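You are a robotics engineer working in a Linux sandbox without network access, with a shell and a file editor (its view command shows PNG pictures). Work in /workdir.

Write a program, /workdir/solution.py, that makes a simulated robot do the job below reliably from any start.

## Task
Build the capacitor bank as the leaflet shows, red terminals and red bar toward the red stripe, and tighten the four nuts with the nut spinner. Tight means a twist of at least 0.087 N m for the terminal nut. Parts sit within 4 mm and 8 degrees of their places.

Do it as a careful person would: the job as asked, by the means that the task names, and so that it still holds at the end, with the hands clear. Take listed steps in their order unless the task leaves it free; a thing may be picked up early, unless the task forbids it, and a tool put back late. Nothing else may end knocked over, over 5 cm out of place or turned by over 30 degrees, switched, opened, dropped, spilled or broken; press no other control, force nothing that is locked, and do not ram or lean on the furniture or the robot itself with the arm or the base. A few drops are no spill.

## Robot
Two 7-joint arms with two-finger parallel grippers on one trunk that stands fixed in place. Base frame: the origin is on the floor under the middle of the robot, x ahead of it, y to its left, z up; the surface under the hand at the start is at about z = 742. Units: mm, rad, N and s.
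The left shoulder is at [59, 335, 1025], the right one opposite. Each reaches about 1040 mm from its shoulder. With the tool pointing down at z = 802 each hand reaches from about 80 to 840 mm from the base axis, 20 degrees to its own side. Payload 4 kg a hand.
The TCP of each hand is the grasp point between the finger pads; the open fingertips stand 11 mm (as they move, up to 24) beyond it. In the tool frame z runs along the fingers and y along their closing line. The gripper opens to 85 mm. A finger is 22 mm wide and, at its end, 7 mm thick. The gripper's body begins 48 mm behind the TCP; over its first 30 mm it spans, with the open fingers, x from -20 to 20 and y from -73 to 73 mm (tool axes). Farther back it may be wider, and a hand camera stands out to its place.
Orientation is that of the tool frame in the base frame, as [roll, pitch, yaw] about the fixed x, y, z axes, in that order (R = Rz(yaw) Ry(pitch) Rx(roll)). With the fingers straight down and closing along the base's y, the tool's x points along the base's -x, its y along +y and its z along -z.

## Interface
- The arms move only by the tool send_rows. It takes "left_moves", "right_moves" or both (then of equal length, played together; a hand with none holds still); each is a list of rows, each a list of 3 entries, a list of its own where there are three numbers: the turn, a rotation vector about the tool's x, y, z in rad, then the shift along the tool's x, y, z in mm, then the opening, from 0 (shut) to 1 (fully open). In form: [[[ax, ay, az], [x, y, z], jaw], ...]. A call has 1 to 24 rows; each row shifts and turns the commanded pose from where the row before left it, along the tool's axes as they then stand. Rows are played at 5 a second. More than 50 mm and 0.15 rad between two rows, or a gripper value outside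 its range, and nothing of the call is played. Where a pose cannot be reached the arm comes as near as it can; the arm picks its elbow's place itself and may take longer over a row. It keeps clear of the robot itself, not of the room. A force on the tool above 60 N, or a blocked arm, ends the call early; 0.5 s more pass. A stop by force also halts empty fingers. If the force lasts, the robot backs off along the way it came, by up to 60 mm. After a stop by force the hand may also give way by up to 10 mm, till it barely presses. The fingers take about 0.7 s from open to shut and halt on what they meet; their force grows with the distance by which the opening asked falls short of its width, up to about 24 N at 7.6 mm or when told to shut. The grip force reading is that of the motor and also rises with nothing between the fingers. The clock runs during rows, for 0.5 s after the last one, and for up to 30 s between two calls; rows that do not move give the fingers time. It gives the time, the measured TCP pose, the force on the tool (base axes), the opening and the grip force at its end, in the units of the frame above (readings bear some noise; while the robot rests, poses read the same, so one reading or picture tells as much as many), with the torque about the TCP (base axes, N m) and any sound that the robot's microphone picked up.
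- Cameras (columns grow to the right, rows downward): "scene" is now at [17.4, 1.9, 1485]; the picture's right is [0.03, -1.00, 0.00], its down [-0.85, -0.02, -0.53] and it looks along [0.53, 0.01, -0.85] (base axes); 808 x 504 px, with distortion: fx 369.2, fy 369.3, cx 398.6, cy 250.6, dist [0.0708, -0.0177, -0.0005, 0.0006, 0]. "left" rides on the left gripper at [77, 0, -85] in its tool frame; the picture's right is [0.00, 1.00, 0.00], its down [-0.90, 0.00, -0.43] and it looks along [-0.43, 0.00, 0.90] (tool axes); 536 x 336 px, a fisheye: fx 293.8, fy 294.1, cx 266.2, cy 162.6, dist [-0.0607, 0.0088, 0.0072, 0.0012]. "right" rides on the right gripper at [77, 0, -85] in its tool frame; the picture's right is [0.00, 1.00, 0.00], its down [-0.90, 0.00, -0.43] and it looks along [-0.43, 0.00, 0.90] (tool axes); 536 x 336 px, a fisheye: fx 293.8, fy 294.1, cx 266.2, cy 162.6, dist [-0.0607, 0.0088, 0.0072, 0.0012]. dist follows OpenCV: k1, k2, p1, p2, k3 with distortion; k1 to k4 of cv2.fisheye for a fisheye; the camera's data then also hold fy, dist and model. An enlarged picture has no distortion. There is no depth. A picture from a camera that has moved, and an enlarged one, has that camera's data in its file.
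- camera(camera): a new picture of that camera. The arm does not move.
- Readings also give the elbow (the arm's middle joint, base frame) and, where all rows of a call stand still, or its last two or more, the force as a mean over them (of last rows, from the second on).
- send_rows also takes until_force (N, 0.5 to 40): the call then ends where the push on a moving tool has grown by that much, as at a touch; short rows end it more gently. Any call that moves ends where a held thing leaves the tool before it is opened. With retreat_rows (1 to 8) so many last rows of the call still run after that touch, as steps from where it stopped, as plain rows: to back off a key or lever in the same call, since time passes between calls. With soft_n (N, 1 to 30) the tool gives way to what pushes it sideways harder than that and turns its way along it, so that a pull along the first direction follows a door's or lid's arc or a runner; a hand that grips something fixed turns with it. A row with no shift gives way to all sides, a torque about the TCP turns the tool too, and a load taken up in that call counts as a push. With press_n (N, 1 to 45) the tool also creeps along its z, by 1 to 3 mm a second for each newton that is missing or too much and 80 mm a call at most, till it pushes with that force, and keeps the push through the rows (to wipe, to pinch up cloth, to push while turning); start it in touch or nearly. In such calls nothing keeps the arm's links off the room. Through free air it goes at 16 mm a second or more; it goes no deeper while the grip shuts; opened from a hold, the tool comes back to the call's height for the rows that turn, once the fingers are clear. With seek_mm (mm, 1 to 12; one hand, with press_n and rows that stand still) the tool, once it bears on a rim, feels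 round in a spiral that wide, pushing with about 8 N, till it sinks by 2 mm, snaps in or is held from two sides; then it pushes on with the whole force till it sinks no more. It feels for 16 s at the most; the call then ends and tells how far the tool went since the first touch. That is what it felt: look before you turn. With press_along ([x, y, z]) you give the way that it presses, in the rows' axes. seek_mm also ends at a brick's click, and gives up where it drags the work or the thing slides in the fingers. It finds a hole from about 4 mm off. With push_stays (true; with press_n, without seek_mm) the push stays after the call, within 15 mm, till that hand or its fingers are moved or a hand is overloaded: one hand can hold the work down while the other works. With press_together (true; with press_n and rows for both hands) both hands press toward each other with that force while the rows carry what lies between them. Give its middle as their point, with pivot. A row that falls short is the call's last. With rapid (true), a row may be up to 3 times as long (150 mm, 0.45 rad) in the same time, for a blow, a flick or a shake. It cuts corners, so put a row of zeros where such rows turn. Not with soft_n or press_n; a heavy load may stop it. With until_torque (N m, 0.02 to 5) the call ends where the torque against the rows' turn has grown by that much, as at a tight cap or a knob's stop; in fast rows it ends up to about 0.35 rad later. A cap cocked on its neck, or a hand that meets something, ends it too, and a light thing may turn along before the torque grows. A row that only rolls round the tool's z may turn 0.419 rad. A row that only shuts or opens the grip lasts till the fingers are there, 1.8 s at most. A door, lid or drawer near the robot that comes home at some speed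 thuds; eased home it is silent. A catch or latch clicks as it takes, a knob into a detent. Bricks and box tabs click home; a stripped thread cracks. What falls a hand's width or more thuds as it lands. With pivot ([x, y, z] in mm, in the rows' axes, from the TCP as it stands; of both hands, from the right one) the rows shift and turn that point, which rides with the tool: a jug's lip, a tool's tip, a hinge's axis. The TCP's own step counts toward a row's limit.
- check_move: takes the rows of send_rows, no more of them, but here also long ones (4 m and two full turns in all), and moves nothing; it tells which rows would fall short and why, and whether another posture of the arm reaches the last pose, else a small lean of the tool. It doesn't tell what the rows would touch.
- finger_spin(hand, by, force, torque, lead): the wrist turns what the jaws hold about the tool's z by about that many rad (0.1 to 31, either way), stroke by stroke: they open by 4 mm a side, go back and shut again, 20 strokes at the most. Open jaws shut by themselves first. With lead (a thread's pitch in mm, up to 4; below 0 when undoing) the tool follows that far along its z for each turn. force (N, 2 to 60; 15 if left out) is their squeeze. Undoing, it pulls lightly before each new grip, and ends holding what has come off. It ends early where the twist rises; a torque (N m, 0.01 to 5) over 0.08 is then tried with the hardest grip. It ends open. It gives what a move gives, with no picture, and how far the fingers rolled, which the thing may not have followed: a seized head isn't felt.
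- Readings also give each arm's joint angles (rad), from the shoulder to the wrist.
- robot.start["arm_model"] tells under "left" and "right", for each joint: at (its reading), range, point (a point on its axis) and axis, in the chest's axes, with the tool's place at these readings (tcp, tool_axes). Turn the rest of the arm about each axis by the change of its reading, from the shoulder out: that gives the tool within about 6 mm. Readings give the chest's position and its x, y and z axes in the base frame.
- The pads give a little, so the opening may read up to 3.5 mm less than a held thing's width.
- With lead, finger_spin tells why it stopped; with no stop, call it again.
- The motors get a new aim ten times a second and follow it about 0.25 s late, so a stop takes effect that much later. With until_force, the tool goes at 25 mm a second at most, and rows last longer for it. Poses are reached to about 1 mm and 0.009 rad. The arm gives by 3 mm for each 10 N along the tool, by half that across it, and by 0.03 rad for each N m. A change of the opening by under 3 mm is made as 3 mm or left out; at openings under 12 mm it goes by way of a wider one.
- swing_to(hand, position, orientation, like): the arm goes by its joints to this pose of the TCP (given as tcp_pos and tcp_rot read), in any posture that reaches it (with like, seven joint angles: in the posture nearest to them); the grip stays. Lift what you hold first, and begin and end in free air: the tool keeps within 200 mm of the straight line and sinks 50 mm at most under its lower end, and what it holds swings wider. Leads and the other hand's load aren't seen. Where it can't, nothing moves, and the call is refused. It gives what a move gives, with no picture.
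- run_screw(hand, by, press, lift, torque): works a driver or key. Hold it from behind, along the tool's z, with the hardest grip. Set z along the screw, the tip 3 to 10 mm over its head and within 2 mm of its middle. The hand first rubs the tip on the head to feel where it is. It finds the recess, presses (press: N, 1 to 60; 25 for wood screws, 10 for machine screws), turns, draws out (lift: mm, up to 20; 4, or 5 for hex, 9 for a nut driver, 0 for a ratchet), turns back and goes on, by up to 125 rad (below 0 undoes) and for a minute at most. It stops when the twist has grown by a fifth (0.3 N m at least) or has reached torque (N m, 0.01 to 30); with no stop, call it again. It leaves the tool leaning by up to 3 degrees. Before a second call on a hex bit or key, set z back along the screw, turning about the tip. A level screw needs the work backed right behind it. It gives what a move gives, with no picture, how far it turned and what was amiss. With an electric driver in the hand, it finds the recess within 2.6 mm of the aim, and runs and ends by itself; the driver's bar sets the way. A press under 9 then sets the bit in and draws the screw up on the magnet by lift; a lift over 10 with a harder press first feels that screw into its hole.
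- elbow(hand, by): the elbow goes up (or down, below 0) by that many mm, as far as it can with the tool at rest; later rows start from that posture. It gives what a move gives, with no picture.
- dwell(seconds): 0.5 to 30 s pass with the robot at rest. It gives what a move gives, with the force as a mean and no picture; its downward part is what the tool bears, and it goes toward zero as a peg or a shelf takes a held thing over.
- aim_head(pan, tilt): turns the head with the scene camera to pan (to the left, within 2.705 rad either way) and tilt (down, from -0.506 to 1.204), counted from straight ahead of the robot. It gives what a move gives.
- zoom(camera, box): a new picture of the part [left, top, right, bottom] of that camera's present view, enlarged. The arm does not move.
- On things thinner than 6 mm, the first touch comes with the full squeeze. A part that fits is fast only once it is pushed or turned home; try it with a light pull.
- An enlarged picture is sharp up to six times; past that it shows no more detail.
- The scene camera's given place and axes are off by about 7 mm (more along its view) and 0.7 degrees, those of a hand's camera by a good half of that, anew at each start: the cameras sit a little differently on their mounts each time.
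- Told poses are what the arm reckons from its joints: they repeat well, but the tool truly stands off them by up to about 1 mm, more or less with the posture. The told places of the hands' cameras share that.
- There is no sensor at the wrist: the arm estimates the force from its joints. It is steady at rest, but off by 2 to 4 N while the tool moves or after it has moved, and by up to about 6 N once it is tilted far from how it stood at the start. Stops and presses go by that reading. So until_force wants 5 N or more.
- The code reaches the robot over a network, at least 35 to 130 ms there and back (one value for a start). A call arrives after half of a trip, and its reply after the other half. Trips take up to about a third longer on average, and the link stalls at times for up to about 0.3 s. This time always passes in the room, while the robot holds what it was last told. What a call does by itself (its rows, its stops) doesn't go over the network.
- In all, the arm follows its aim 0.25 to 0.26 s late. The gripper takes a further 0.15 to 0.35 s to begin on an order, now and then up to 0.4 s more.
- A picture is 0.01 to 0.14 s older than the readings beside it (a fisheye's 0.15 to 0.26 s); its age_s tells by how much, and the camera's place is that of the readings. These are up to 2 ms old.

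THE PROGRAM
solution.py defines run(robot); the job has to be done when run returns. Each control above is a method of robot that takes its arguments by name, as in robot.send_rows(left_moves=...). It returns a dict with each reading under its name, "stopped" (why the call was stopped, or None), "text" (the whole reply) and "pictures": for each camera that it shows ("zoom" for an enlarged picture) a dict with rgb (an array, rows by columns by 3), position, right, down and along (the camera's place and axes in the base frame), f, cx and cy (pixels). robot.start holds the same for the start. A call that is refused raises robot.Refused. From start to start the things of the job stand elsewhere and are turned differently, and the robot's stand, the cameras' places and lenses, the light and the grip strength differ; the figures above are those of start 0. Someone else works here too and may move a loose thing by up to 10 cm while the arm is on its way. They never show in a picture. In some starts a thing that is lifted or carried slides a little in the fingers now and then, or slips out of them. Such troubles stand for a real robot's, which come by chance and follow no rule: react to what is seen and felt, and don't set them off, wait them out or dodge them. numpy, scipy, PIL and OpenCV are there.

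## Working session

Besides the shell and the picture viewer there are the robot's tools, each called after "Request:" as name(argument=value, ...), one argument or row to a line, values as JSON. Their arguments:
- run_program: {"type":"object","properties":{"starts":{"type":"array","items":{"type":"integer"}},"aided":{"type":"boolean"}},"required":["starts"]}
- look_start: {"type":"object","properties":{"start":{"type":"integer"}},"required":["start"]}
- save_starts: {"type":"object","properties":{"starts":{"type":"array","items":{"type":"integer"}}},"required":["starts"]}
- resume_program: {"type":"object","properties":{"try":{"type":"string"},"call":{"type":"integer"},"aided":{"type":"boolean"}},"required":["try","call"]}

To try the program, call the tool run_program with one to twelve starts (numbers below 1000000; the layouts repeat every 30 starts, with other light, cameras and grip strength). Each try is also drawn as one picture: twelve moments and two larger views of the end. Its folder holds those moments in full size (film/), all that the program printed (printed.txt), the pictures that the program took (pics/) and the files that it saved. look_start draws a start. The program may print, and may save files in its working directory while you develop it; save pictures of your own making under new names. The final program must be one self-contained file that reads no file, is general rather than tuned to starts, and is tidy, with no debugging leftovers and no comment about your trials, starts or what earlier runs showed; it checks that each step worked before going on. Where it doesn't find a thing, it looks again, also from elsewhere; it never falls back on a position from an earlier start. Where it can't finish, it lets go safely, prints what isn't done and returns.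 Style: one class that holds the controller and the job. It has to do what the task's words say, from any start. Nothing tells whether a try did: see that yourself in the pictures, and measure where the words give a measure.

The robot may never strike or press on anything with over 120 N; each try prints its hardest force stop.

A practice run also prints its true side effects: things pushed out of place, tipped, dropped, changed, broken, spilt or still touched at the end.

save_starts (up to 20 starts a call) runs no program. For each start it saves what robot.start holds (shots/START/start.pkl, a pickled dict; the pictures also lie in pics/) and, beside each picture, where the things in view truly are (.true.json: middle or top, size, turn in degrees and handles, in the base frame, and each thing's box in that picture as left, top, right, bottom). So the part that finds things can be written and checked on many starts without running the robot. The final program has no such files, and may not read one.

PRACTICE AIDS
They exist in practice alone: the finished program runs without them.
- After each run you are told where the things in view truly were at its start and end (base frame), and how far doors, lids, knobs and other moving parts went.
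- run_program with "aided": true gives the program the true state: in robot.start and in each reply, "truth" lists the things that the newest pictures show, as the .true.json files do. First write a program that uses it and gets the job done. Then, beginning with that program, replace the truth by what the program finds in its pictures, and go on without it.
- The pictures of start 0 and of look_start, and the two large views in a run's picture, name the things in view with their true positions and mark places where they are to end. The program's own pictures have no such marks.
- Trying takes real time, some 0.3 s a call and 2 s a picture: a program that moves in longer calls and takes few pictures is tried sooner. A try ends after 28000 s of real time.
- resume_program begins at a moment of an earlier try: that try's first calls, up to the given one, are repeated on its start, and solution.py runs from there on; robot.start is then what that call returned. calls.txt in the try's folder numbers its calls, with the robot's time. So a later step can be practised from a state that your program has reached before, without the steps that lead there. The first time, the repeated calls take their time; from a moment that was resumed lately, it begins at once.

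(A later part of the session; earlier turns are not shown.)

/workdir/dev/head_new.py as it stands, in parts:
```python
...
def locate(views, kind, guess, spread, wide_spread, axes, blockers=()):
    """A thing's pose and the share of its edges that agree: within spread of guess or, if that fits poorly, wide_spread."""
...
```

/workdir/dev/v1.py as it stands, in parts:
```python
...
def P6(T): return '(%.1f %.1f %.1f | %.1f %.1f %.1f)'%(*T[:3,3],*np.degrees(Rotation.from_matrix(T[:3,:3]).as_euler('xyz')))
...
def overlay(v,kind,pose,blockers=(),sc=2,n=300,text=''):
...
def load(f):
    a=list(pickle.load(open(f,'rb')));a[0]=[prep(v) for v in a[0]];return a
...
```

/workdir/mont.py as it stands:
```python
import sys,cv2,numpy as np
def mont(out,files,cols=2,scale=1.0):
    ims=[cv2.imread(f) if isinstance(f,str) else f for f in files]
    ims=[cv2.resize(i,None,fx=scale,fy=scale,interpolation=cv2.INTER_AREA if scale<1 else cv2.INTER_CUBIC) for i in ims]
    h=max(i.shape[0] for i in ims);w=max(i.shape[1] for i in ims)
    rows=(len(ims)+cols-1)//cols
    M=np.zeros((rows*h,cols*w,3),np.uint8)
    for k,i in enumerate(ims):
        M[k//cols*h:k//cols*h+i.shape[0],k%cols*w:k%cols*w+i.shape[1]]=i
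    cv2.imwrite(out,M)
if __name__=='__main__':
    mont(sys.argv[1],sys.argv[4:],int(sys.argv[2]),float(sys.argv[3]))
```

```bash
cd /workdir; cat dev/v1.py; echo ------; cat dev/hook.py; echo ------; cat dev/d9.py; echo -----; cat dev/x7.py; cat mk.sh; cat pr.sh
```

```text
# re-run saved poor fits with the new locate
import sys,pickle,glob,time,os,numpy as np,cv2
sys.path[:0]=['/workdir','/workdir/dev']
from head_new import *
from mont import mont
def prep(v):
    v=dict(v);v['rgb']=v['rgb'].astype(np.float32);v['maps']=colour_maps(v['rgb']);v['smooth']=cv2.GaussianBlur(v['rgb'],(0,0),.8);v.setdefault('gripper',[]);return v
def P6(T): return '(%.1f %.1f %.1f | %.1f %.1f %.1f)'%(*T[:3,3],*np.degrees(Rotation.from_matrix(T[:3,:3]).as_euler('xyz')))
def show(v): return np.clip(v['rgb'][...,::-1]*100,0,255).astype(np.uint8)
def overlay(v,kind,pose,blockers=(),sc=2,n=300,text=''):
    P,px,nn,c=find_edges(v,kind,pose,0.7,blockers)
    im=cv2.resize(show(v),None,fx=sc,fy=sc,interpolation=cv2.INTER_CUBIC);u=project(v,place(pose,P));m=abs(((u-px)*nn).sum(1))
    if len(u):
        cc=(u.min(0)+u.max(0))/2*sc;h=(u.max(0)-u.min(0)).max()*sc/2+30
        im=cv2.resize(cv2.getRectSubPix(im,(int(2*h),int(2*h)),tuple(map(float,cc))),(n,n),interpolation=cv2.INTER_AREA)
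        for a,q,mm in zip(u,c,m): cv2.circle(im,tuple(int(x) for x in np.round(((a+.5)*sc-.5-cc)*n/int(2*h)+n/2-.5)),1,(0,255,0) if q>.3 and mm<.45 else (255,0,255),-1)
    else: im=cv2.resize(im,(n,n))
    cv2.putText(im,text,(3,14),0,.45,(255,255,255),1);return im
def load(f):
    a=list(pickle.load(open(f,'rb')));a[0]=[prep(v) for v in a[0]];return a
if __name__=='__main__':
    import collections
    c=collections.Counter(os.path.basename(f).split('_')[1][:-4] for f in glob.glob('/workdir/runs/018*/f*.pkl'));print(c)
------


import pickle,time,traceback,os,glob,sys
np.set_printoptions(precision=2,suppress=True,linewidth=220)
T0=real();LIMIT=6600
import warnings;warnings.simplefilter('ignore')
class Spy:
    def __init__(s,r,n=0): s._r=r;s.start=r.start;s.Refused=r.Refused;s.n=n;s.t=0
    def __getattr__(s,k):
        f=getattr(s._r,k)
        def g(**a):
            if real()-T0>LIMIT: raise SystemError('real-time limit of the trial')
            r=f(**a);s.last=r;s.n+=1;s.t=r.get('t',s.t)
            if not QUIET and ((r.get('stopped') and 'until_force' not in a and 'until_torque' not in a) or k in('finger_spin','run_screw') or any(x in a for x in('seek_mm',))):
                print(f'   [{s.n}] {k}',{x:y for x,y in a.items() if 'moves' not in x},'=>',[l for l in r['text'].split('\n') if not l.startswith(('left','right','t:','chest','head'))])
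            return r
        return g
def P6(T): return '(%.1f %.1f %.1f | %.1f %.1f %.1f)'%(*T[:3,3],*np.degrees(Rotation.from_matrix(T[:3,:3]).as_euler('xyz')))
def overlay(v,kind,pose,blockers=(),sc=2):
    P,px,n,c=Builder.find_edges(v,kind,pose,0.7,list(blockers)+v.get('gripper',[]))
    im=cv2.resize(np.clip(v['rgb'][...,::-1]*100,0,255).astype(np.uint8),None,fx=sc,fy=sc,interpolation=cv2.INTER_CUBIC)
    u=project(v,place(pose,P));m=abs(((u-px)*n).sum(1))
    for a,cc,mm in zip(u,c,m): cv2.circle(im,tuple(int(x) for x in np.round((a+.5)*sc-.5)),2,(0,255,0) if cc>.3 and mm<.45 else (255,0,255),-1)
    return cv2.resize(im,None,fx=1/sc,fy=1/sc,interpolation=cv2.INTER_AREA)
def slim(v): return {k:(x.astype(np.float16) if k=='rgb' else x) for k,x in v.items() if k not in('maps','smooth')}
_fit=Builder.fit
def fit(self,views,kind,guess,spread,spans=(4,2,1,.7),blockers=(),camera_spread=(0,)*6,axes=None):
    r=_fit(self,views,kind,guess,spread,spans,blockers,camera_spread,axes);n=self.robot.n
    who=sys._getframe(1).f_code.co_name
    if r[1]>BEST.get(f'f{n:04d}_{kind.replace(" ","")}',-1)+.02: print(f'   [{n}] fit {kind} q={r[1]:.2f} {P6(r[0])} d={P6(inv(guess)@r[0])}'+(f' mount {P6(r[2])}' if any(camera_spread) else ''))
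    tag=f'f{n:04d}_{kind.replace(" ","")}'
    if r[1]<=BEST.get(tag,-1): return r
    BEST[tag]=r[1]
    v=dict(views[-1],camera=views[-1]['camera']@r[2])
    cv2.imwrite(tag+'.jpg',overlay(v,kind,r[0],blockers))
    if SAVEFITS and (r[1]<.75 or any(camera_spread)): pickle.dump(([slim(v) for v in views],kind,guess,spread,spans,blockers,camera_spread,r,axes),open(tag+'.pkl','wb'))
    return r
Builder.fit=fit
def trace(name):
    f=getattr(Builder,name)
    def g(self,*a,**k):
        d=lambda x:P6(x) if isinstance(x,np.ndarray) and x.shape==(4,4) else '%.2f'%x if isinstance(x,float) else '['+', '.join(map(d,x))+']' if isinstance(x,(tuple,list)) else str(x)
        r=f(self,*a,**k)
        if name=='lower' and sys._getframe(1).f_code.co_name=='stroke': return r
        h=a[0] if a and isinstance(a[0],str) and a[0] in HANDS else None
        if name=='plan': a=a[:1]
        if name=='attempt': a=(a[0].__name__,)+a[1:]
        print(f'[{self.robot.n} t{self.robot.t:.0f} r{real()-T0:.0f}] {name}',*[d(x) for x in a if not isinstance(x,dict)],'->',d(r),*(['F',self.readings[h+'_force'],'w',self.readings[h+'_width']] if h and name in('lower','grip') else [P6(self.held[h][1]),*([place(self.held[h][1],(134.3,0,0))] if self.held[h][0]=='spinner' else [])] if name=='check_hold' and r else []))
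        return r
    setattr(Builder,name,g)
for _n in('survey','sight','calibrate','plan','pick','lower','grip','check_hold','let_go','insert','install','start_nut','put_down','take_spinner','tighten','return_spinner','straighten','hand_over','sees','fetch','attempt'):
    if hasattr(Builder,_n): trace(_n)
BEST={};SAVEFITS=True;QUIET=False
def mark(b,tag=''):
    b.call('dwell',seconds=.5)
    d={k:v for k,v in b.__dict__.items() if k not in('robot','readings')}
    if d.get('overview'): d['overview']=slim(d['overview'])
    pickle.dump(d,open(f'state{b.robot.n}.pkl','wb'));print(f'=== MARK {tag} call {b.robot.n} t {b.robot.t}')
def begin(robot,resume=None):
    if robot.start['t']<1: return Builder(Spy(robot))
    run_,n=resume
    b=Builder.__new__(Builder);b.__dict__.update(pickle.load(open(glob.glob(f'/workdir/runs/{run_}*/state{n}.pkl')[0],'rb')))
    if b.overview: b.overview['rgb']=b.overview['rgb'].astype(np.float32)
    b.robot=Spy(robot,n);b.readings=robot.start;return b
def snap(b,cam,tag,point=None,radius=60):
    v=b.look(cam,point,radius) if cam in HANDS else b.zoom('scene',point)
    cv2.imwrite(f's{b.robot.n:04d}_{tag}.png',np.clip(v['rgb'][...,::-1]*100,0,255).astype(np.uint8));pickle.dump(slim(v),open(f's{b.robot.n:04d}_{tag}.pkl','wb'));return v
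def scenebox(b,P,w=70):
    u=project(b.overview,P);L=b.lens['scene'];c=(u-b.overview['centre'])/b.overview['f'];c=c*(1+.07*(c@c))*L['f']+[L['cx'],L['cy']]
    return [c[0]-w,c[1]-w*.62,c[0]+w,c[1]+w*.62]
def st(b,h,tag,ref=np.eye(4)):
    r=b.readings;print(f'[{b.robot.n} t{b.robot.t:.0f}] {tag}',P6(inv(ref)@b.tool(h)),'F',r[h+'_force'],'T',r[h+'_wrist_torque'],'w',r[h+'_width'],'q',r[h+'_joint angles'])
def truth(b,word='nut'):
    t=b.robot.last.get('truth') if hasattr(b.robot,'last') else None
    if isinstance(t,dict): t=t.get('things',t)
    if t: print('      truth',[(x['name'][-8:],x.get('centre'),x.get('yaw')) for x in t if any(w in x['name'] for w in word.split('|'))])
def ticket():
    for i in range(99):
        try: os.close(os.open(f'/workdir/dev/tickets/{i}',os.O_CREAT|os.O_EXCL));return i
        except FileExistsError: pass
def tr(b):
    t=b.readings.get('truth') or [];t=t.get('things',t) if isinstance(t,dict) else t
    sh={'capacitor clamp plate':'P','brown stud capacitor':'C','cream insulating barrier':'B','red bus bar':'r','blue bus bar':'b','terminal nut':'n','nut spinner':'s'}
    return ' '.join('%s(%d,%d,%d|%d)'%(sh[x['name']],*x['centre'],x.get('yaw',0)) for x in t if x['name'] in sh and (x['name']!='terminal nut' or x['centre'][2]>800))
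def said(b): return [l[:60] for l in b.readings['text'].split('\n') if not l.startswith(('left','right','t:','chest','head'))]
_stroke=Builder.stroke
def stroke(self,hand,start,tip,wobble,idle):
    log=[];play=self.play
    def spy(h,poses,**o):
        s=play(h,poses,**o);r=self.readings;z=(place(self.tool(h),tip)-place(start,tip))
        if o.get('press_n')==15: log.append('%.2f'%(self.twist(h)-np.mean(idle)))
        elif o: log.append('%s(%.1f %.1f %.1f)%s'%('L' if 'until_force' in o else 'T',*z,'@%.2f!'%((yaw_of(start)-yaw_of(self.tool(h))+.3)%(2*np.pi)-.3) if s and 'press_n' in o else ''))
        return s
    self.play=spy
    try: r=_stroke(self,hand,start,tip,wobble,idle)
    finally:
        del self.play
        print(f'[{self.robot.n} t{self.robot.t:.0f} r{real()-T0:.0f}] stroke w{wobble}',*log,'idle %.2f'%np.mean(idle),'elbow',self.readings[hand+'_elbow'],tr(self))
    return r
Builder.stroke=stroke

_attempt=Builder.attempt
def attempt(self,step,*a):
    r=_attempt(self,step,*a);mark(self,step.__name__+' '+' '.join(a));return r
Builder.attempt=attempt
------
from t import *
def dl(s,tag):
    out=[]
    for f in sorted(glob.glob(f'/workdir/runs/019_start{s}/d*_{tag}.pkl')):
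        name,P,vs,level,things=pickle.load(open(f,'rb'))
        for v,_ in vs: v['rgb']=v['rgb'].astype(np.float32)
        out.append((name,P,vs,level,things))
    return out
def crop(v,c,r=70,n=330):
    u=project(v,np.array(c,float));h=r*v['f']/norm(v['camera'][:3,3]-c)
    im=cv2.getRectSubPix(show(v),(int(2*h),int(2*h)),tuple(map(float,u)));return cv2.resize(im,(n,n),interpolation=cv2.INTER_CUBIC)
CASES=[(31,'natural_capacitor1',0,(368,263,766),80),(31,'natural_capacitor2',0,(341,179,766),80),(39,'tilted_capacitor2',0,(361,-85,766),80),(43,'tilted_capacitor1',0,(372,-192,766),80),
(37,'natural_barrier',0,(558,-139,751),70),(37,'natural_redbar',0,(399,-172,749),60),(31,'tilted_bluebar',0,(403,-127,749),60),(38,'tilted_bluebar',0,(500,-106,744),60),(39,'tilted_redbar',0,(300,55,744),60),
(31,'natural_nut',0,(547,57,755),35),(37,'natural_nut',1,(607,12,755),35),(39,'natural_nut',2,(633,48,747),35)]
if __name__=='__main__':
  ims=[]
  for s,tag,k,c,r in CASES:
    name,P,vs,level,things=dl(s,tag)[k]
    for v,_ in vs: ims.append(crop(v,c,r,250))
  mont('/workdir/pics/fallen.png',ims,6)
-----
def run(robot):
    print('began at',T0)
    try: begin(robot).work()
    except Exception: traceback.print_exc(file=sys.stdout)
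#!/bin/bash
cd /workdir; cat src/main.py dev/hook.py dev/$1.py > solution.py; rm -rf dev/tickets; mkdir dev/tickets; python3 -m py_compile solution.py && date
#!/bin/bash
# compact log: best fit per picture
awk '/ fit /{k=$1 $3; if(k!=last && last!="") print keep; last=k; keep=$0; next} {if(last!=""){print keep; last=""}} /=> \[\]$/{next} {print}' /workdir/runs/$1*/printed.txt | sed -E "s/swing_to \{.*\} =>/swing_to =>/; s/; the commanded pose is now the measured one//; s/ \| -?0.0 -?0.0 / | /g" | cut -c1-${2:-230}
```

```bash
cd /workdir; sed -n 375,392p dev/head_new.py; ls runs | tail -40; cat dev/t.py; cat dev/mock.py; cat > dev/v2.py <<'EOF'
from v1 import *
kind=sys.argv[1];fs=sorted(glob.glob(f'/workdir/runs/018*/f*_{kind}.pkl'))
for f in fs:
    views,k,guess,spread,spans,blockers,cs,res,axes=load(f)
    print(f[14:].replace('018_start',''),len(views),np.round(spread,3),spans,'q %.2f'%res[1],P6(res[0]),any(cs))
EOF
cd dev; python3 v2.py nut | head -90
```

```text
                ("mat", contour(0, 0, 50, 27, 2, 1, 12)[0], 1)],
    "red bar": bar_patches("red"),
    "blue bar": bar_patches("blue"),
    "holder": [("tan", grid([-76, -52, -42, -32, -10, 0, 10, 32, 42, 52, 76], [-13, 13], [8]), 2),
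               ("mat", contour(0, 0, 85, 24, 2, 4, 16)[0], 1)],
    "nut": [("grey", circle(0, 0, 4.2, 5, 2)[0], 2), ("not grey", circle(0, 0, 9, 2, 4)[0], 1)],
    "spinner": [("yellow", grid([-90, -84], [-8, 8], [17]), 1),
                ("dark", grid([-65, -52, -39, -26], [-9, 0, 9], [17]), 1),
                ("yellow", grid([-5, 3], [-7, 0, 7], [17]), 1),
                ("not mat", grid(np.arange(25, 130, 10), [0], [12]), 1),
                ("mat", grid(np.arange(25, 100, 12), [-8, 8], [12]), 1)],
    "leaflet": [("light", np.vstack([on_leaflet(np.arange(-195, 196, 30), [8]), on_leaflet([-204, 204], [30, 60, 90])]), 2),
                ("not light", on_leaflet([-45, -15, 15, 90, 135, 180], [55]), 1),
                ("mat", grid(np.arange(-195, 196, 30), [-8], [0]), 1),
                ("not light", on_leaflet([-218, 218], [10, 25, 40]), 0.4)],
    "fallen capacitor": [("reddish", np.vstack([grid([-36, -12, 12, 36], [-22, 22], [32]), grid([-36, -12, 12, 36], [-10, 10], [47])]), 2),
                         ("not mat", grid([46, 50], [-12, -8, -4, 0, 4, 8, 12], [25]), 0.4),
                         ("mat", grid([-47], [-12, 0, 12], [25]), 0.7),
003_start1
004_start1
005_start1
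006_start1
007_start30
008_start33
008_start35
008_start41
008_start42
009_start43
010_start43
011_start43
012_start43
013_start43
014_start43
015_start43
016_start43
017_start43
018_start2
018_start4
018_start60
018_start61
018_start63
018_start65
018_start71
018_start72
019_start30
019_start31
019_start33
019_start37
019_start38
019_start39
019_start40
019_start43
020_start123
020_start35
020_start43
020_start61
020_start92
020_start94
import sys,pickle,glob,numpy as np,cv2,time
sys.path[:0]=['/workdir','/workdir/src']
from mont import mont
from main import *
np.set_printoptions(precision=2,suppress=True,linewidth=200)
def logs(pat='00[78]*'):
    return {f.split('/')[-2]:pickle.load(open(f,'rb')) for f in sorted(glob.glob(f'/workdir/runs/{pat}/log.pkl'))}
KN={'capacitor clamp plate':'plate','brown stud capacitor':'capacitor','cream insulating barrier':'barrier','red bus bar':'red bar','blue bus bar':'blue bar','wooden peg holder':'holder','nut spinner':'spinner','capacitor bank leaflet':'leaflet','terminal nut':'nut'}
def blank():
    b=Builder.__new__(Builder);b.gain={};b.correction={};return b
def bal(v):
    v=dict(v)
    if v['rgb'].dtype==np.uint8: v['rgb']=blank().balanced('x',v['rgb'])
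    return v
def truepose(t):
    k=KN[t['name']];T=flat(*t['centre'][:2],t['foot_top_z'][0],np.radians(t['yaw']))
    if k=='leaflet': T=T@flat(0,-96,0)
    if k=='spinner': T=T@flat(-19.5,0,14.5)
    return T
def show(v): return np.clip(v['rgb'][...,::-1]*100,0,255).astype(np.uint8)
def rdtool(rd,h): return frame(rd[h+'_tcp_pos'],Rotation.from_euler('xyz',rd[h+'_tcp_rot']).as_rotvec())
def overlay(v,kind,pose,blockers=(),sc=2,crop=True):
    P,px,n,c=Builder.find_edges(v,kind,pose,0.7,list(blockers)+v.get('gripper',[]))
    im=cv2.resize(show(v),None,fx=sc,fy=sc,interpolation=cv2.INTER_CUBIC);u=project(v,place(pose,P))
    m=abs(((u-px)*n).sum(1))
    for a,cc,mm in zip(u,c,m): cv2.circle(im,tuple(int(x) for x in np.round((a+.5)*sc-.5)),1+(sc>1),(0,255,0) if cc>.3 and mm<.45 else (255,0,255),-1)
    if crop and len(u):
        c=(u.min(0)+u.max(0))/2*sc;h=(u.max(0)-u.min(0)).max()*sc/2+25
        im=cv2.getRectSubPix(im,(int(2*h),int(2*h)),tuple(map(float,c)));im=cv2.resize(im,(400,400),interpolation=cv2.INTER_AREA)
    return im
def ld(run,name):
    a=list(pickle.load(open(sorted(glob.glob(f'/workdir/runs/{run}*/{name}*.pkl'))[0],'rb')))
    for v in a[0]: v['rgb']=v['rgb'].astype(np.float32)
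    return a
def lds(run,name):
    v=pickle.load(open(sorted(glob.glob(f'/workdir/runs/{run}*/{name}*.pkl'))[0],'rb'));v['rgb']=v['rgb'].astype(np.float32);return v
def P6(T): return '(%.2f %.2f %.2f | %.2f %.2f %.2f)'%(*T[:3,3],*np.degrees(Rotation.from_matrix(T[:3,:3]).as_euler('xyz')))
from t import *
import main
class Refused(Exception): pass
class R:
    Refused=Refused
    def __init__(s):
        s.T={'left':downward(478,259,1083,np.pi),'right':downward(440,-135,1050,np.pi)};s.w={h:85. for h in HANDS};s.n=0;s.tw=0;s.b=None;s.start=s.rd();s.start['pictures']={}
    def rd(s,stop=None):
        s.n+=1;r={'stopped':stop}
        for h in HANDS:
            r[h+'_tcp_pos']=s.T[h][:3,3]+np.random.randn(3)*.1;r[h+'_tcp_rot']=Rotation.from_matrix(s.T[h][:3,:3]).as_euler('xyz');r[h+'_width']=s.w[h];r[h+'_wrist_torque']=[0,0,s.tw]
        return r
    def send_rows(s,left_moves=None,right_moves=None,**o):
        h,rows=('left',left_moves) if left_moves else('right',right_moves);assert 1<=len(rows)<=24
        stop=None;s.tw=s.tw+.015 if o.get('press_n')==15 else 0
        for i,(a,t,j) in enumerate(rows):
            assert norm(t)<=50 and 0<=j<=1 and(norm(a)<=.15 or norm(a[:2])<1e-6 and norm(a)<.419),(a,t)
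            s.T[h]=s.T[h]@frame(t,a)
            if j>0: s.w[h]=j*85
            elif s.w[h]>getattr(s,'cw'+h,0)+3 or getattr(s,'o'+h,1)>0: s.w[h]=s.width(h);setattr(s,'cw'+h,s.w[h])
            setattr(s,'o'+h,j)
            if 'until_torque' in o and i==8 and np.random.rand()<.3: stop='torque';break
        return s.rd(stop)
    def width(s,h):
        P=s.T[h][:3,3]
        if P[2]>1000: return 29.3 if P[2]>1060 else 27.2
        return GRIPS[kind_of(min((n for n in s.b.things if kind_of(n) in GRIPS),key=lambda n:norm((s.b.things[n]@grasp_on(kind_of(n),0))[:3,3]-P)))][1]
    def swing_to(s,hand,position,orientation,like):
        s.T[hand]=frame(position,Rotation.from_euler('xyz',orientation).as_rotvec());return s.rd()
    def dwell(s,seconds): return s.rd()
    def aim_head(s,**a): return s.rd()
W={'plate':flat(435,51,742,-1.62),'holder':flat(551,106,742,-1.38),'spinner':flat(486,-267,742,.2)@lying('spinner'),'barrier':flat(400,-120,742,1),'red bar':flat(560,-60,742,2),'blue bar':flat(330,200,742,2),'capacitor 1':flat(320,-30,742,0),'capacitor 2':flat(500,250,742,1),'leaflet':flat(700,0,742,-1.57)}
class B(Builder):
    def survey(s):
        for n in s.loose(): s.note(n,s.things.get(n,W[n]))
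    def sight(s,h,n,p): s.use(h);s.travel(h,s.above(h,p,CRUISE,0));return True
    def look(s,*a): return {}
    def fit(s,v,k,g,*a,**kw): return g,.9,np.eye(4)
    def measure(s,h,n,v,slack=2):
        if n=='nut 1' and len(s.tight)==4 and not hasattr(s,'x'): s.x=1;s.things[n]=frame((0,2,0))@s.things[n];s.back=1
        elif n=='nut 1' and getattr(s,'back',0): s.back=0;s.things[n]=frame((0,-2,0))@s.things[n];print('straightened')
        return True
r=R();b=r.b=B(r);b.work();print(r.n,b.tight,b.mounted)
2/f0273_nut.pkl 1 [1.    1.    0.    0.    0.    0.185] [1.5, 1, 0.7] q 0.37 (530.6 147.5 756.5 | 0.0 0.0 -80.9) False
2/f0304_nut.pkl 1 [1.    1.    0.    0.    0.    0.185] [1.5, 1, 0.7] q 0.37 (531.2 146.6 756.5 | 0.0 0.0 -108.4) False
2/f0306_nut.pkl 1 [1.    1.    0.    0.    0.    0.185] [1.5, 1, 0.7] q 0.33 (527.7 105.5 756.5 | 0.0 0.0 -93.6) False
2/f0339_nut.pkl 1 [1.    1.    0.    0.    0.    0.185] [1.5, 1, 0.7] q 0.73 (388.3 185.7 840.5 | 0.0 0.0 50.2) False
2/f0346_nut.pkl 1 [1.    1.    0.    0.    0.    0.185] [1.5, 1, 0.7] q 0.30 (530.8 146.9 756.5 | 0.0 0.0 -95.1) False
2/f0348_nut.pkl 1 [1.    1.    0.    0.    0.    0.185] [1.5, 1, 0.7] q 0.30 (527.1 105.8 756.5 | 0.0 0.0 -96.6) False
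2/f0350_nut.pkl 1 [1.    1.    0.    0.    0.    0.185] [1.5, 1, 0.7] q 0.33 (523.6 63.8 756.5 | 0.0 0.0 -67.6) False
2/f0391_nut.pkl 1 [1.    1.    0.    0.    0.    0.185] [1.5, 1, 0.7] q 0.47 (409.0 187.4 840.5 | 0.0 0.0 164.6) False
2/f0402_nut.pkl 1 [1.    1.    0.    0.    0.    0.185] [1.5, 1, 0.7] q 0.33 (530.8 147.6 756.5 | 0.0 0.0 -79.4) False
2/f0404_nut.pkl 1 [1.    1.    0.    0.    0.    0.185] [1.5, 1, 0.7] q 0.33 (527.1 106.0 756.5 | 0.0 0.0 -94.1) False
2/f0406_nut.pkl 1 [1.    1.    0.    0.    0.    0.185] [1.5, 1, 0.7] q 0.30 (523.4 63.8 756.5 | 0.0 0.0 -91.1) False
2/f0408_nut.pkl 1 [1.    1.    0.    0.    0.    0.185] [1.5, 1, 0.7] q 0.33 (519.5 22.3 756.5 | 0.0 0.0 -107.0) False
2/f0412_nut.pkl 1 [4.    4.    0.    0.    0.    0.741] [6, 4, 2.5, 1.5, 1, 0.7] q 0.43 (441.9 89.2 740.5 | 0.0 0.0 154.9) False
2/f0486_nut.pkl 1 [2.   2.   0.   0.   0.   0.37] [2.5, 1.5, 1, 0.7] q 0.67 (389.7 186.1 840.5 | 0.0 0.0 53.7) False
2/f0508_nut.pkl 1 [2.   2.   0.   0.   0.   0.37] [2.5, 1.5, 1, 0.7] q 0.60 (388.0 185.7 840.5 | 0.0 0.0 49.4) False
2/f0694_nut.pkl 1 [2.   2.   0.   0.   0.   0.37] [2.5, 1.5, 1, 0.7] q 0.27 (396.4 128.2 842.0 | 0.0 0.0 -177.8) False
2/f0698_nut.pkl 1 [2.   2.   0.   0.   0.   0.37] [2.5, 1.5, 1, 0.7] q 0.43 (396.2 125.2 842.0 | 0.0 0.0 115.3) False
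2/f0702_nut.pkl 1 [2.   2.   0.   0.   0.   0.37] [2.5, 1.5, 1, 0.7] q 0.43 (396.3 127.2 842.0 | 0.0 0.0 125.1) False
2/f0706_nut.pkl 1 [2.   2.   0.   0.   0.   0.37] [2.5, 1.5, 1, 0.7] q 0.37 (396.1 126.2 842.0 | 0.0 0.0 154.2) False
2/f0710_nut.pkl 1 [2.   2.   0.   0.   0.   0.37] [2.5, 1.5, 1, 0.7] q 0.47 (396.0 126.4 842.0 | 0.0 0.0 137.9) False
2/f0829_nut.pkl 1 [2.   2.   0.   0.   0.   0.37] [2.5, 1.5, 1, 0.7] q 0.33 (396.1 128.6 842.0 | 0.0 0.0 155.3) False
2/f0833_nut.pkl 1 [2.   2.   0.   0.   0.   0.37] [2.5, 1.5, 1, 0.7] q 0.43 (396.1 124.9 842.0 | 0.0 0.0 108.5) False
2/f0837_nut.pkl 1 [2.   2.   0.   0.   0.   0.37] [2.5, 1.5, 1, 0.7] q 0.47 (396.4 127.3 842.0 | 0.0 0.0 124.2) False
2/f0841_nut.pkl 1 [2.   2.   0.   0.   0.   0.37] [2.5, 1.5, 1, 0.7] q 0.43 (395.9 126.9 842.0 | 0.0 0.0 -176.4) False
2/f0845_nut.pkl 1 [2.   2.   0.   0.   0.   0.37] [2.5, 1.5, 1, 0.7] q 0.53 (396.2 127.1 842.0 | 0.0 0.0 167.8) False
60/f0398_nut.pkl 1 [1.    1.    0.    0.    0.    0.185] [1.5, 1, 0.7] q 0.33 (579.3 132.4 757.4 | 0.0 0.0 -72.9) False
60/f0440_nut.pkl 1 [1.    1.    0.    0.    0.    0.185] [1.5, 1, 0.7] q 0.33 (579.1 132.1 757.4 | 0.0 0.0 -90.8) False
60/f0442_nut.pkl 1 [1.    1.    0.    0.    0.    0.185] [1.5, 1, 0.7] q 0.33 (579.1 90.8 757.4 | 0.0 0.0 -87.8) False
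60/f0485_nut.pkl 1 [1.    1.    0.    0.    0.    0.185] [1.5, 1, 0.7] q 0.33 (579.3 131.7 757.4 | 0.0 0.0 -89.2) False
60/f0487_nut.pkl 1 [1.    1.    0.    0.    0.    0.185] [1.5, 1, 0.7] q 0.37 (579.3 90.0 757.4 | 0.0 0.0 -114.4) False
60/f0489_nut.pkl 1 [1.    1.    0.    0.    0.    0.185] [1.5, 1, 0.7] q 0.33 (579.4 48.7 757.4 | 0.0 0.0 -106.6) False
61/f0386_nut.pkl 1 [1.    1.    0.    0.    0.    0.185] [1.5, 1, 0.7] q 0.37 (551.6 64.9 757.2 | 0.0 0.0 -91.0) False
61/f0424_nut.pkl 1 [1.    1.    0.    0.    0.    0.185] [1.5, 1, 0.7] q 0.33 (551.9 64.6 757.2 | 0.0 0.0 -104.9) False
61/f0426_nut.pkl 1 [1.    1.    0.    0.    0.    0.185] [1.5, 1, 0.7] q 0.30 (556.2 23.1 757.2 | 0.0 0.0 -66.7) False
61/f0464_nut.pkl 1 [1.    1.    0.    0.    0.    0.185] [1.5, 1, 0.7] q 0.33 (551.6 64.6 757.2 | 0.0 0.0 -105.8) False
61/f0466_nut.pkl 1 [1.    1.    0.    0.    0.    0.185] [1.5, 1, 0.7] q 0.33 (555.8 23.8 757.2 | 0.0 0.0 -80.0) False
61/f0468_nut.pkl 1 [1.    1.    0.    0.    0.    0.185] [1.5, 1, 0.7] q 0.33 (560.1 -18.5 757.2 | 0.0 0.0 -106.1) False
61/f0527_nut.pkl 1 [2.   2.   0.   0.   0.   0.37] [2.5, 1.5, 1, 0.7] q 0.37 (399.4 110.6 841.2 | 0.0 0.0 162.3) False
61/f0529_nut.pkl 1 [2.   2.   0.   0.   0.   0.37] [2.5, 1.5, 1, 0.7] q 0.53 (420.6 105.2 841.2 | 0.0 0.0 138.9) False
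61/f0533_nut.pkl 1 [2.   2.   0.   0.   0.   0.37] [2.5, 1.5, 1, 0.7] q 0.53 (399.2 111.1 841.2 | 0.0 0.0 174.5) False
61/f0537_nut.pkl 1 [2.   2.   0.   0.   0.   0.37] [2.5, 1.5, 1, 0.7] q 0.53 (399.7 110.5 841.2 | 0.0 0.0 161.3) False
61/f0541_nut.pkl 1 [2.   2.   0.   0.   0.   0.37] [2.5, 1.5, 1, 0.7] q 0.57 (399.9 110.1 841.2 | 0.0 0.0 144.6) False
61/f0557_nut.pkl 1 [2.   2.   0.   0.   0.   0.37] [2.5, 1.5, 1, 0.7] q 0.37 (399.0 109.5 841.2 | 0.0 0.0 169.5) False
61/f0563_nut.pkl 1 [2.   2.   0.   0.   0.   0.37] [2.5, 1.5, 1, 0.7] q 0.43 (398.8 109.9 841.2 | 0.0 0.0 170.7) False
61/f0567_nut.pkl 1 [2.   2.   0.   0.   0.   0.37] [2.5, 1.5, 1, 0.7] q 0.60 (399.6 109.1 841.2 | 0.0 0.0 160.0) False
61/f0808_nut.pkl 1 [2.   2.   0.   0.   0.   0.37] [2.5, 1.5, 1, 0.7] q 0.47 (387.6 46.2 841.2 | 0.0 0.0 154.8) False
61/f1006_nut.pkl 1 [2.   2.   0.   0.   0.   0.37] [2.5, 1.5, 1, 0.7] q 0.43 (419.4 101.1 842.0 | 0.0 0.0 -10.7) False
61/f1010_nut.pkl 1 [2.   2.   0.   0.   0.   0.37] [2.5, 1.5, 1, 0.7] q 0.60 (419.6 101.7 842.0 | 0.0 0.0 -45.3) False
65/f0295_nut.pkl 1 [1.    1.    0.    0.    0.    0.185] [1.5, 1, 0.7] q 0.30 (638.4 78.9 757.4 | 0.0 0.0 -92.8) False
65/f0338_nut.pkl 1 [1.    1.    0.    0.    0.    0.185] [1.5, 1, 0.7] q 0.33 (638.6 78.9 757.4 | 0.0 0.0 -94.8) False
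65/f0340_nut.pkl 1 [1.    1.    0.    0.    0.    0.185] [1.5, 1, 0.7] q 0.30 (635.7 37.7 757.4 | 0.0 0.0 -94.4) False
65/f0381_nut.pkl 1 [1.    1.    0.    0.    0.    0.185] [1.5, 1, 0.7] q 0.30 (638.4 78.8 757.4 | 0.0 0.0 -93.2) False
65/f0383_nut.pkl 1 [1.    1.    0.    0.    0.    0.185] [1.5, 1, 0.7] q 0.27 (635.5 37.6 757.4 | 0.0 0.0 -92.3) False
65/f0385_nut.pkl 1 [1.    1.    0.    0.    0.    0.185] [1.5, 1, 0.7] q 0.33 (632.5 -4.4 757.4 | 0.0 0.0 -93.9) False
65/f0416_nut.pkl 1 [1.    1.    0.    0.    0.    0.185] [1.5, 1, 0.7] q 0.33 (405.7 -52.7 841.4 | 0.0 0.0 95.6) False
65/f0420_nut.pkl 1 [2.   2.   0.   0.   0.   0.37] [2.5, 1.5, 1, 0.7] q 0.43 (404.8 -53.5 841.4 | 0.0 0.0 172.6) False
65/f0424_nut.pkl 1 [2.   2.   0.   0.   0.   0.37] [2.5, 1.5, 1, 0.7] q 0.23 (403.6 -52.7 841.4 | 0.0 0.0 133.0) False
65/f0428_nut.pkl 1 [2.   2.   0.   0.   0.   0.37] [2.5, 1.5, 1, 0.7] q 0.47 (406.2 -52.4 841.4 | 0.0 0.0 150.2) False
65/f0432_nut.pkl 1 [2.   2.   0.   0.   0.   0.37] [2.5, 1.5, 1, 0.7] q 0.23 (407.4 -54.2 841.4 | 0.0 0.0 130.6) False
65/f0436_nut.pkl 1 [2.   2.   0.   0.   0.   0.37] [2.5, 1.5, 1, 0.7] q 0.63 (404.8 -51.8 841.4 | 0.0 0.0 137.6) False
65/f0443_nut.pkl 1 [2.   2.   0.   0.   0.   0.37] [2.5, 1.5, 1, 0.7] q 0.17 (382.7 -56.9 841.4 | 0.0 0.0 158.2) False
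65/f0445_nut.pkl 1 [2.   2.   0.   0.   0.   0.37] [2.5, 1.5, 1, 0.7] q 0.50 (406.1 -51.4 841.4 | 0.0 0.0 142.5) False
65/f0451_nut.pkl 1 [2.   2.   0.   0.   0.   0.37] [2.5, 1.5, 1, 0.7] q 0.23 (383.5 -56.9 841.4 | 0.0 0.0 178.6) False
65/f0453_nut.pkl 1 [2.   2.   0.   0.   0.   0.37] [2.5, 1.5, 1, 0.7] q 0.53 (404.9 -51.4 841.4 | 0.0 0.0 134.4) False
65/f0459_nut.pkl 1 [2.   2.   0.   0.   0.   0.37] [2.5, 1.5, 1, 0.7] q 0.27 (383.3 -57.6 841.4 | 0.0 0.0 165.4) False
65/f0461_nut.pkl 1 [2.   2.   0.   0.   0.   0.37] [2.5, 1.5, 1, 0.7] q 0.43 (406.4 -51.7 841.4 | 0.0 0.0 148.8) False
65/f0467_nut.pkl 1 [2.   2.   0.   0.   0.   0.37] [2.5, 1.5, 1, 0.7] q 0.33 (384.0 -59.9 841.4 | 0.0 0.0 163.0) False
65/f0469_nut.pkl 1 [2.   2.   0.   0.   0.   0.37] [2.5, 1.5, 1, 0.7] q 0.60 (405.4 -52.9 841.4 | 0.0 0.0 143.2) False
65/f0475_nut.pkl 1 [2.   2.   0.   0.   0.   0.37] [2.5, 1.5, 1, 0.7] q 0.27 (382.0 -56.7 841.4 | 0.0 0.0 117.7) False
65/f0489_nut.pkl 1 [2.   2.   0.   0.   0.   0.37] [2.5, 1.5, 1, 0.7] q 0.53 (412.2 -47.9 841.4 | 0.0 0.0 31.7) False
65/f0493_nut.pkl 1 [2.   2.   0.   0.   0.   0.37] [2.5, 1.5, 1, 0.7] q 0.37 (411.0 -47.8 841.4 | 0.0 0.0 84.6) False
65/f0497_nut.pkl 1 [2.   2.   0.   0.   0.   0.37] [2.5, 1.5, 1, 0.7] q 0.50 (411.8 -48.4 841.4 | 0.0 0.0 28.5) False
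65/f0501_nut.pkl 1 [2.   2.   0.   0.   0.   0.37] [2.5, 1.5, 1, 0.7] q 0.50 (410.6 -48.3 841.4 | 0.0 0.0 85.5) False
65/f0505_nut.pkl 1 [2.   2.   0.   0.   0.   0.37] [2.5, 1.5, 1, 0.7] q 0.53 (410.5 -48.5 841.4 | 0.0 0.0 86.1) False
65/f0519_nut.pkl 1 [2.   2.   0.   0.   0.   0.37] [2.5, 1.5, 1, 0.7] q 0.50 (411.7 -48.1 841.4 | 0.0 0.0 86.4) False
65/f0523_nut.pkl 1 [2.   2.   0.   0.   0.   0.37] [2.5, 1.5, 1, 0.7] q 0.37 (411.0 -47.9 841.4 | 0.0 0.0 87.4) False
65/f0527_nut.pkl 1 [2.   2.   0.   0.   0.   0.37] [2.5, 1.5, 1, 0.7] q 0.50 (411.8 -48.2 841.4 | 0.0 0.0 34.5) False
65/f0531_nut.pkl 1 [2.   2.   0.   0.   0.   0.37] [2.5, 1.5, 1, 0.7] q 0.43 (410.4 -48.1 841.4 | 0.0 0.0 89.4) False
65/f0535_nut.pkl 1 [2.   2.   0.   0.   0.   0.37] [2.5, 1.5, 1, 0.7] q 0.47 (410.7 -49.1 841.4 | 0.0 0.0 85.7) False
```

```bash
cd /workdir/dev; cat > v2.py <<'EOF'
from v1 import *
fs=sorted(glob.glob(f'/workdir/runs/018*/f*_nut.pkl'));ims=[];qs=[]
for f in fs:
    views,k,guess,spread,spans,blockers,cs,res,axes=load(f)
    t=time.time()
    up=guess[2,3]>800
    pose,q=locate(views,k,guess,(1,1,0,0,0,.2),(2.5,2.5,0,0,0,.27) if up else (1,1,0,0,0,.27),axes,blockers)
    tag=f[14:].replace('018_start','').replace('_nut.pkl','')
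    if up: ims.append(overlay(views[0],k,pose,blockers,n=170,text='%s %.2f>%.2f'%(tag[:-5]+tag[-4:],res[1],q)))
    else: qs.append(round(q,2))
print(qs,time.time()-t,len(ims))
mont('/workdir/pics/v2.png',ims,9)
EOF
python3 v2.py; cat ../mont.py
```

```text
[np.float64(0.37), np.float64(0.4), np.float64(0.33), np.float64(0.33), np.float64(0.37), np.float64(0.47), np.float64(0.43), np.float64(0.3), np.float64(0.47), np.float64(0.6), np.float64(0.43), np.float64(0.43), np.float64(0.43), np.float64(0.33), np.float64(0.33), np.float64(0.33), np.float64(0.43), np.float64(0.57), np.float64(0.6), np.float64(0.37), np.float64(0.53), np.float64(0.37), np.float64(0.53), np.float64(0.33), np.float64(0.37), np.float64(0.43), np.float64(0.33), np.float64(0.4), np.float64(0.47)] 0.16876792907714844 50
import sys,cv2,numpy as np
def mont(out,files,cols=2,scale=1.0):
    ims=[cv2.imread(f) if isinstance(f,str) else f for f in files]
    ims=[cv2.resize(i,None,fx=scale,fy=scale,interpolation=cv2.INTER_AREA if scale<1 else cv2.INTER_CUBIC) for i in ims]
    h=max(i.shape[0] for i in ims);w=max(i.shape[1] for i in ims)
    rows=(len(ims)+cols-1)//cols
    M=np.zeros((rows*h,cols*w,3),np.uint8)
    for k,i in enumerate(ims):
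        M[k//cols*h:k//cols*h+i.shape[0],k%cols*w:k%cols*w+i.shape[1]]=i
    cv2.imwrite(out,M)
if __name__=='__main__':
    mont(sys.argv[1],sys.argv[4:],int(sys.argv[2]),float(sys.argv[3]))
```

View /workdir/pics/v2.png

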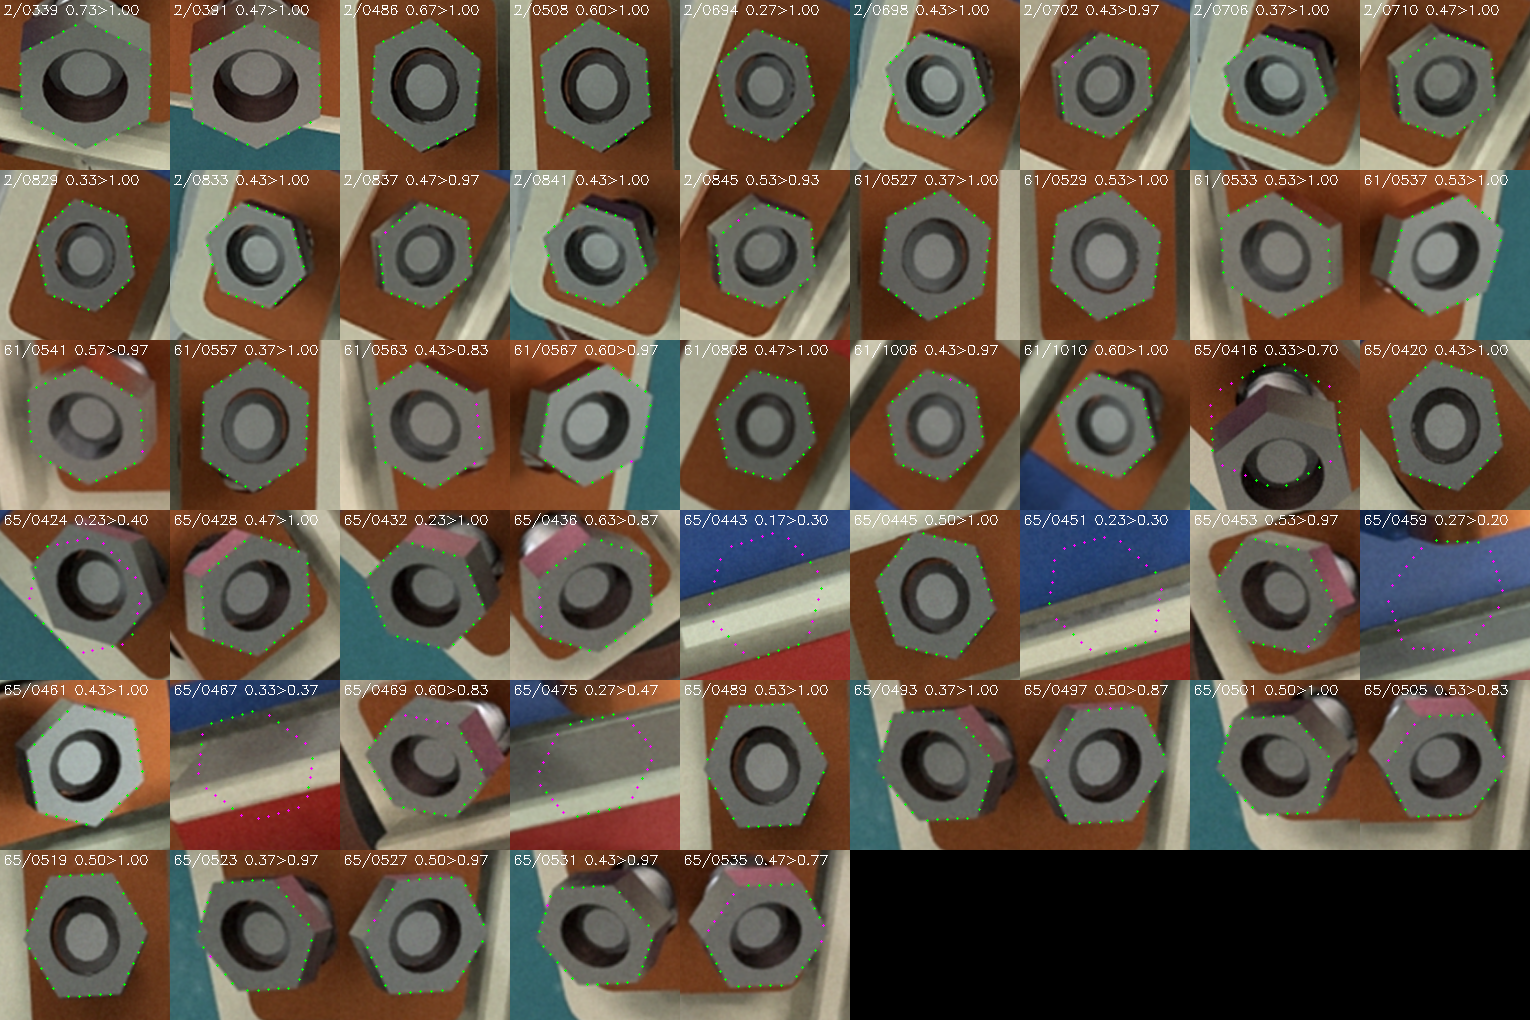

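```bash
cd /workdir/dev; cat > v3.py <<'EOF'
from v1 import *
import collections
for kind in ['spinner','plate','capacitor','holder','stud','redbar','bluebar','barrier']:
  rows=collections.defaultdict(list)
  for f in sorted(glob.glob(f'/workdir/runs/018*/f*_{kind}.pkl')):
    a=pickle.load(open(f,'rb'));views,k,guess,spread,spans,blockers,cs,res,axes=a
    rows[(len(views),tuple(np.round(spread,2).tolist()),any(cs))].append('%s:%.2f'%(f[23:].split('_')[0].replace('/f','/'),res[1]))
  for k,v in rows.items(): print(kind,k,' '.join(v))
EOF
python3 v3.py
```

```text
spinner (1, (4.0, 4.0, 0.0, 0.0, 0.0, 0.03), False) 2/0532:0.41 2/0540:0.24 2/0548:0.26 2/0556:0.45 2/0560:0.33 2/0620:0.28 2/0628:0.27 2/0636:0.28 2/0644:0.49 2/0650:0.47 2/0751:0.32 2/0759:0.28 2/0767:0.27 2/0775:0.53 2/0781:0.47 60/0590:0.48 60/0705:0.59 60/0861:0.67 61/0598:0.56 61/0604:0.46 61/0900:0.39 61/0908:0.39 61/0916:0.37 61/0928:0.11 61/0948:0.52 61/0954:0.41 61/0962:0.57 61/1075:0.41 61/1083:0.41 61/1091:0.44 61/1103:0.09 61/1109:0.07 61/1123:0.56 61/1129:0.59
spinner (1, (2.0, 2.0, 0.0, 0.0, 0.0, 0.02), False) 2/0655:0.60 2/0786:0.61 60/0595:0.66 60/0710:0.62 60/0866:0.60 61/0609:0.49 61/0967:0.59 61/1134:0.59
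spinner (2, (2.0, 2.0, 2.0, 0.0, 0.02, 0.02), False) 2/0679:0.37 2/0813:0.34 60/0622:0.33 60/0737:0.31 60/0893:0.33 61/0634:0.20 61/0991:0.31
spinner (2, (0.3, 0.5, 2.0, 0.0, 0.02, 0.0), False) 2/0737:0.72 60/0642:0.32 60/0756:0.30 60/0789:0.34 60/0821:0.51 60/0837:0.69 60/0912:0.27 60/0936:0.47 61/0653:0.39 61/0839:0.47 61/1014:0.36
plate (4, (10.0, 10.0, 10.0, 0.0, 0.0, 0.05), True) 2/0031:0.95 2/0058:0.94 4/0034:0.86 60/0031:0.91 60/0058:0.95 61/0031:0.96 61/0058:0.89 63/0031:0.93 63/0058:0.92 65/0031:0.94 65/0058:0.94 71/0031:0.94 71/0058:0.93 72/0031:0.95 72/0058:0.90
plate (1, (4.0, 4.0, 0.0, 0.0, 0.0, 0.05), False) 60/0691:0.31 60/0847:0.28 61/0888:0.43 61/1063:0.39 71/0208:0.09 71/0228:0.64 71/0265:0.05 71/0285:0.63 72/0288:0.19 72/0296:0.11 72/0304:0.16 72/0465:0.11 72/0473:0.14 72/0481:0.15
plate (1, (2.0, 2.0, 0.0, 0.0, 0.0, 0.02), False) 61/0152:0.22 61/0156:0.21 61/0160:0.33 61/0164:0.12 61/0168:0.39 65/0441:0.02 65/0449:0.06 65/0457:0.08 65/0465:0.06 65/0473:0.03
capacitor (1, (2.0, 1.0, 3.0, 0.01, 0.06, 0.03), False) 60/0075:0.73
capacitor (1, (2.0, 2.0, 0.0, 0.0, 0.0, 0.08), False) 60/0172:0.13 60/0174:0.20 60/0178:0.13 60/0180:0.13 60/0184:0.11 60/0186:0.12 60/0190:0.12 60/0192:0.13 60/0196:0.15 60/0198:0.19 72/0068:0.00
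holder (1, (4.0, 4.0, 0.0, 0.0, 0.0, 0.05), False) 2/0271:0.58 2/0344:0.58 2/0400:0.58 60/0358:0.72 60/0396:0.62 60/0438:0.58 61/0384:0.59 61/0422:0.62 61/0462:0.61 65/0336:0.65
stud (1, (2.0, 2.0, 0.0, 0.0, 0.0, 0.0), False) 2/0291:0.70 2/0324:0.63 2/0371:0.55 2/0433:0.55 60/0416:0.47 60/0508:0.63 61/0404:0.72 61/0444:0.62 61/0489:0.68 65/0403:0.73
redbar (1, (4.0, 4.0, 0.0, 0.0, 0.0, 0.1), False) 63/0235:0.19 63/0243:0.17 63/0251:0.19 63/0283:0.15 63/0295:0.16 71/0232:0.70 71/0289:0.72
redbar (1, (2.0, 2.0, 0.0, 0.0, 0.0, 0.05), False) 72/0397:0.71
bluebar (1, (4.0, 4.0, 0.0, 0.0, 0.0, 0.1), False) 61/0306:0.71 65/0220:0.75
```

```bash
cd /workdir/dev; cat > v4.py <<'EOF'
from v1 import *
ims=[]
for c in sys.argv[2:]:
    s,n=c.split('/');f=glob.glob(f'/workdir/runs/018_start{s}*/f{n}_{sys.argv[1]}.pkl')[0]
    views,k,guess,spread,spans,blockers,cs,res,axes=load(f)
    t=time.time()
    if len(views)==2: nar,wide=(0.3,0.5,2,0.004,0.02,0.004),(1,0.5,8,0.012,0.03,0.004)
    else: nar=spread;wide=np.array(spread)*1.3
    pose,q=locate(views,k,guess,nar,wide,axes,blockers)
    print(c,'%.2f > %.2f'%(res[1],q),P6(inv(axes)@pose@inv(guess)@axes),'%.1fs'%(time.time()-t))
    for v in views: ims.append(overlay(v,k,pose,blockers,n=380,text='%s %.2f>%.2f'%(c,res[1],q)))
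mont('/workdir/pics/v4.png',ims,4)
EOF
python3 v4.py spinner 2/0532 2/0556 2/0560 2/0644 60/0590 61/0598 61/0900 61/0928 61/1123 2/0655 61/0609 61/1075
```

```text
2/0532 0.41 > 0.46 (3.2 2.3 0.0 | 0.0 0.0 0.1) 1.0s
2/0556 0.45 > 0.42 (3.2 -0.8 0.0 | 0.0 0.0 0.4) 1.0s
2/0560 0.33 > 0.43 (4.8 2.0 0.0 | 0.0 0.0 0.8) 0.9s
2/0644 0.49 > 0.47 (3.8 -0.5 0.0 | 0.0 0.0 0.3) 1.0s
60/0590 0.48 > 0.56 (1.5 -1.7 -0.0 | 0.0 0.0 1.7) 0.9s
61/0598 0.56 > 0.52 (1.8 -2.6 -0.0 | 0.0 0.0 1.1) 0.9s
61/0900 0.39 > 0.61 (6.8 -2.6 -0.0 | 0.0 0.0 1.3) 0.9s
61/0928 0.11 > 0.06 (-0.3 0.3 -0.0 | -0.0 0.0 0.2) 0.9s
61/1123 0.56 > 0.58 (0.9 -2.4 -0.0 | 0.0 0.0 0.8) 0.9s
2/0655 0.60 > 0.60 (0.5 -0.2 0.0 | 0.0 0.0 -0.3) 0.8s
61/0609 0.49 > 0.62 (4.8 -0.0 -0.0 | 0.0 0.0 -0.3) 0.7s
61/1075 0.41 > 0.56 (3.9 2.0 -0.0 | -0.0 0.0 0.4) 0.9s
```

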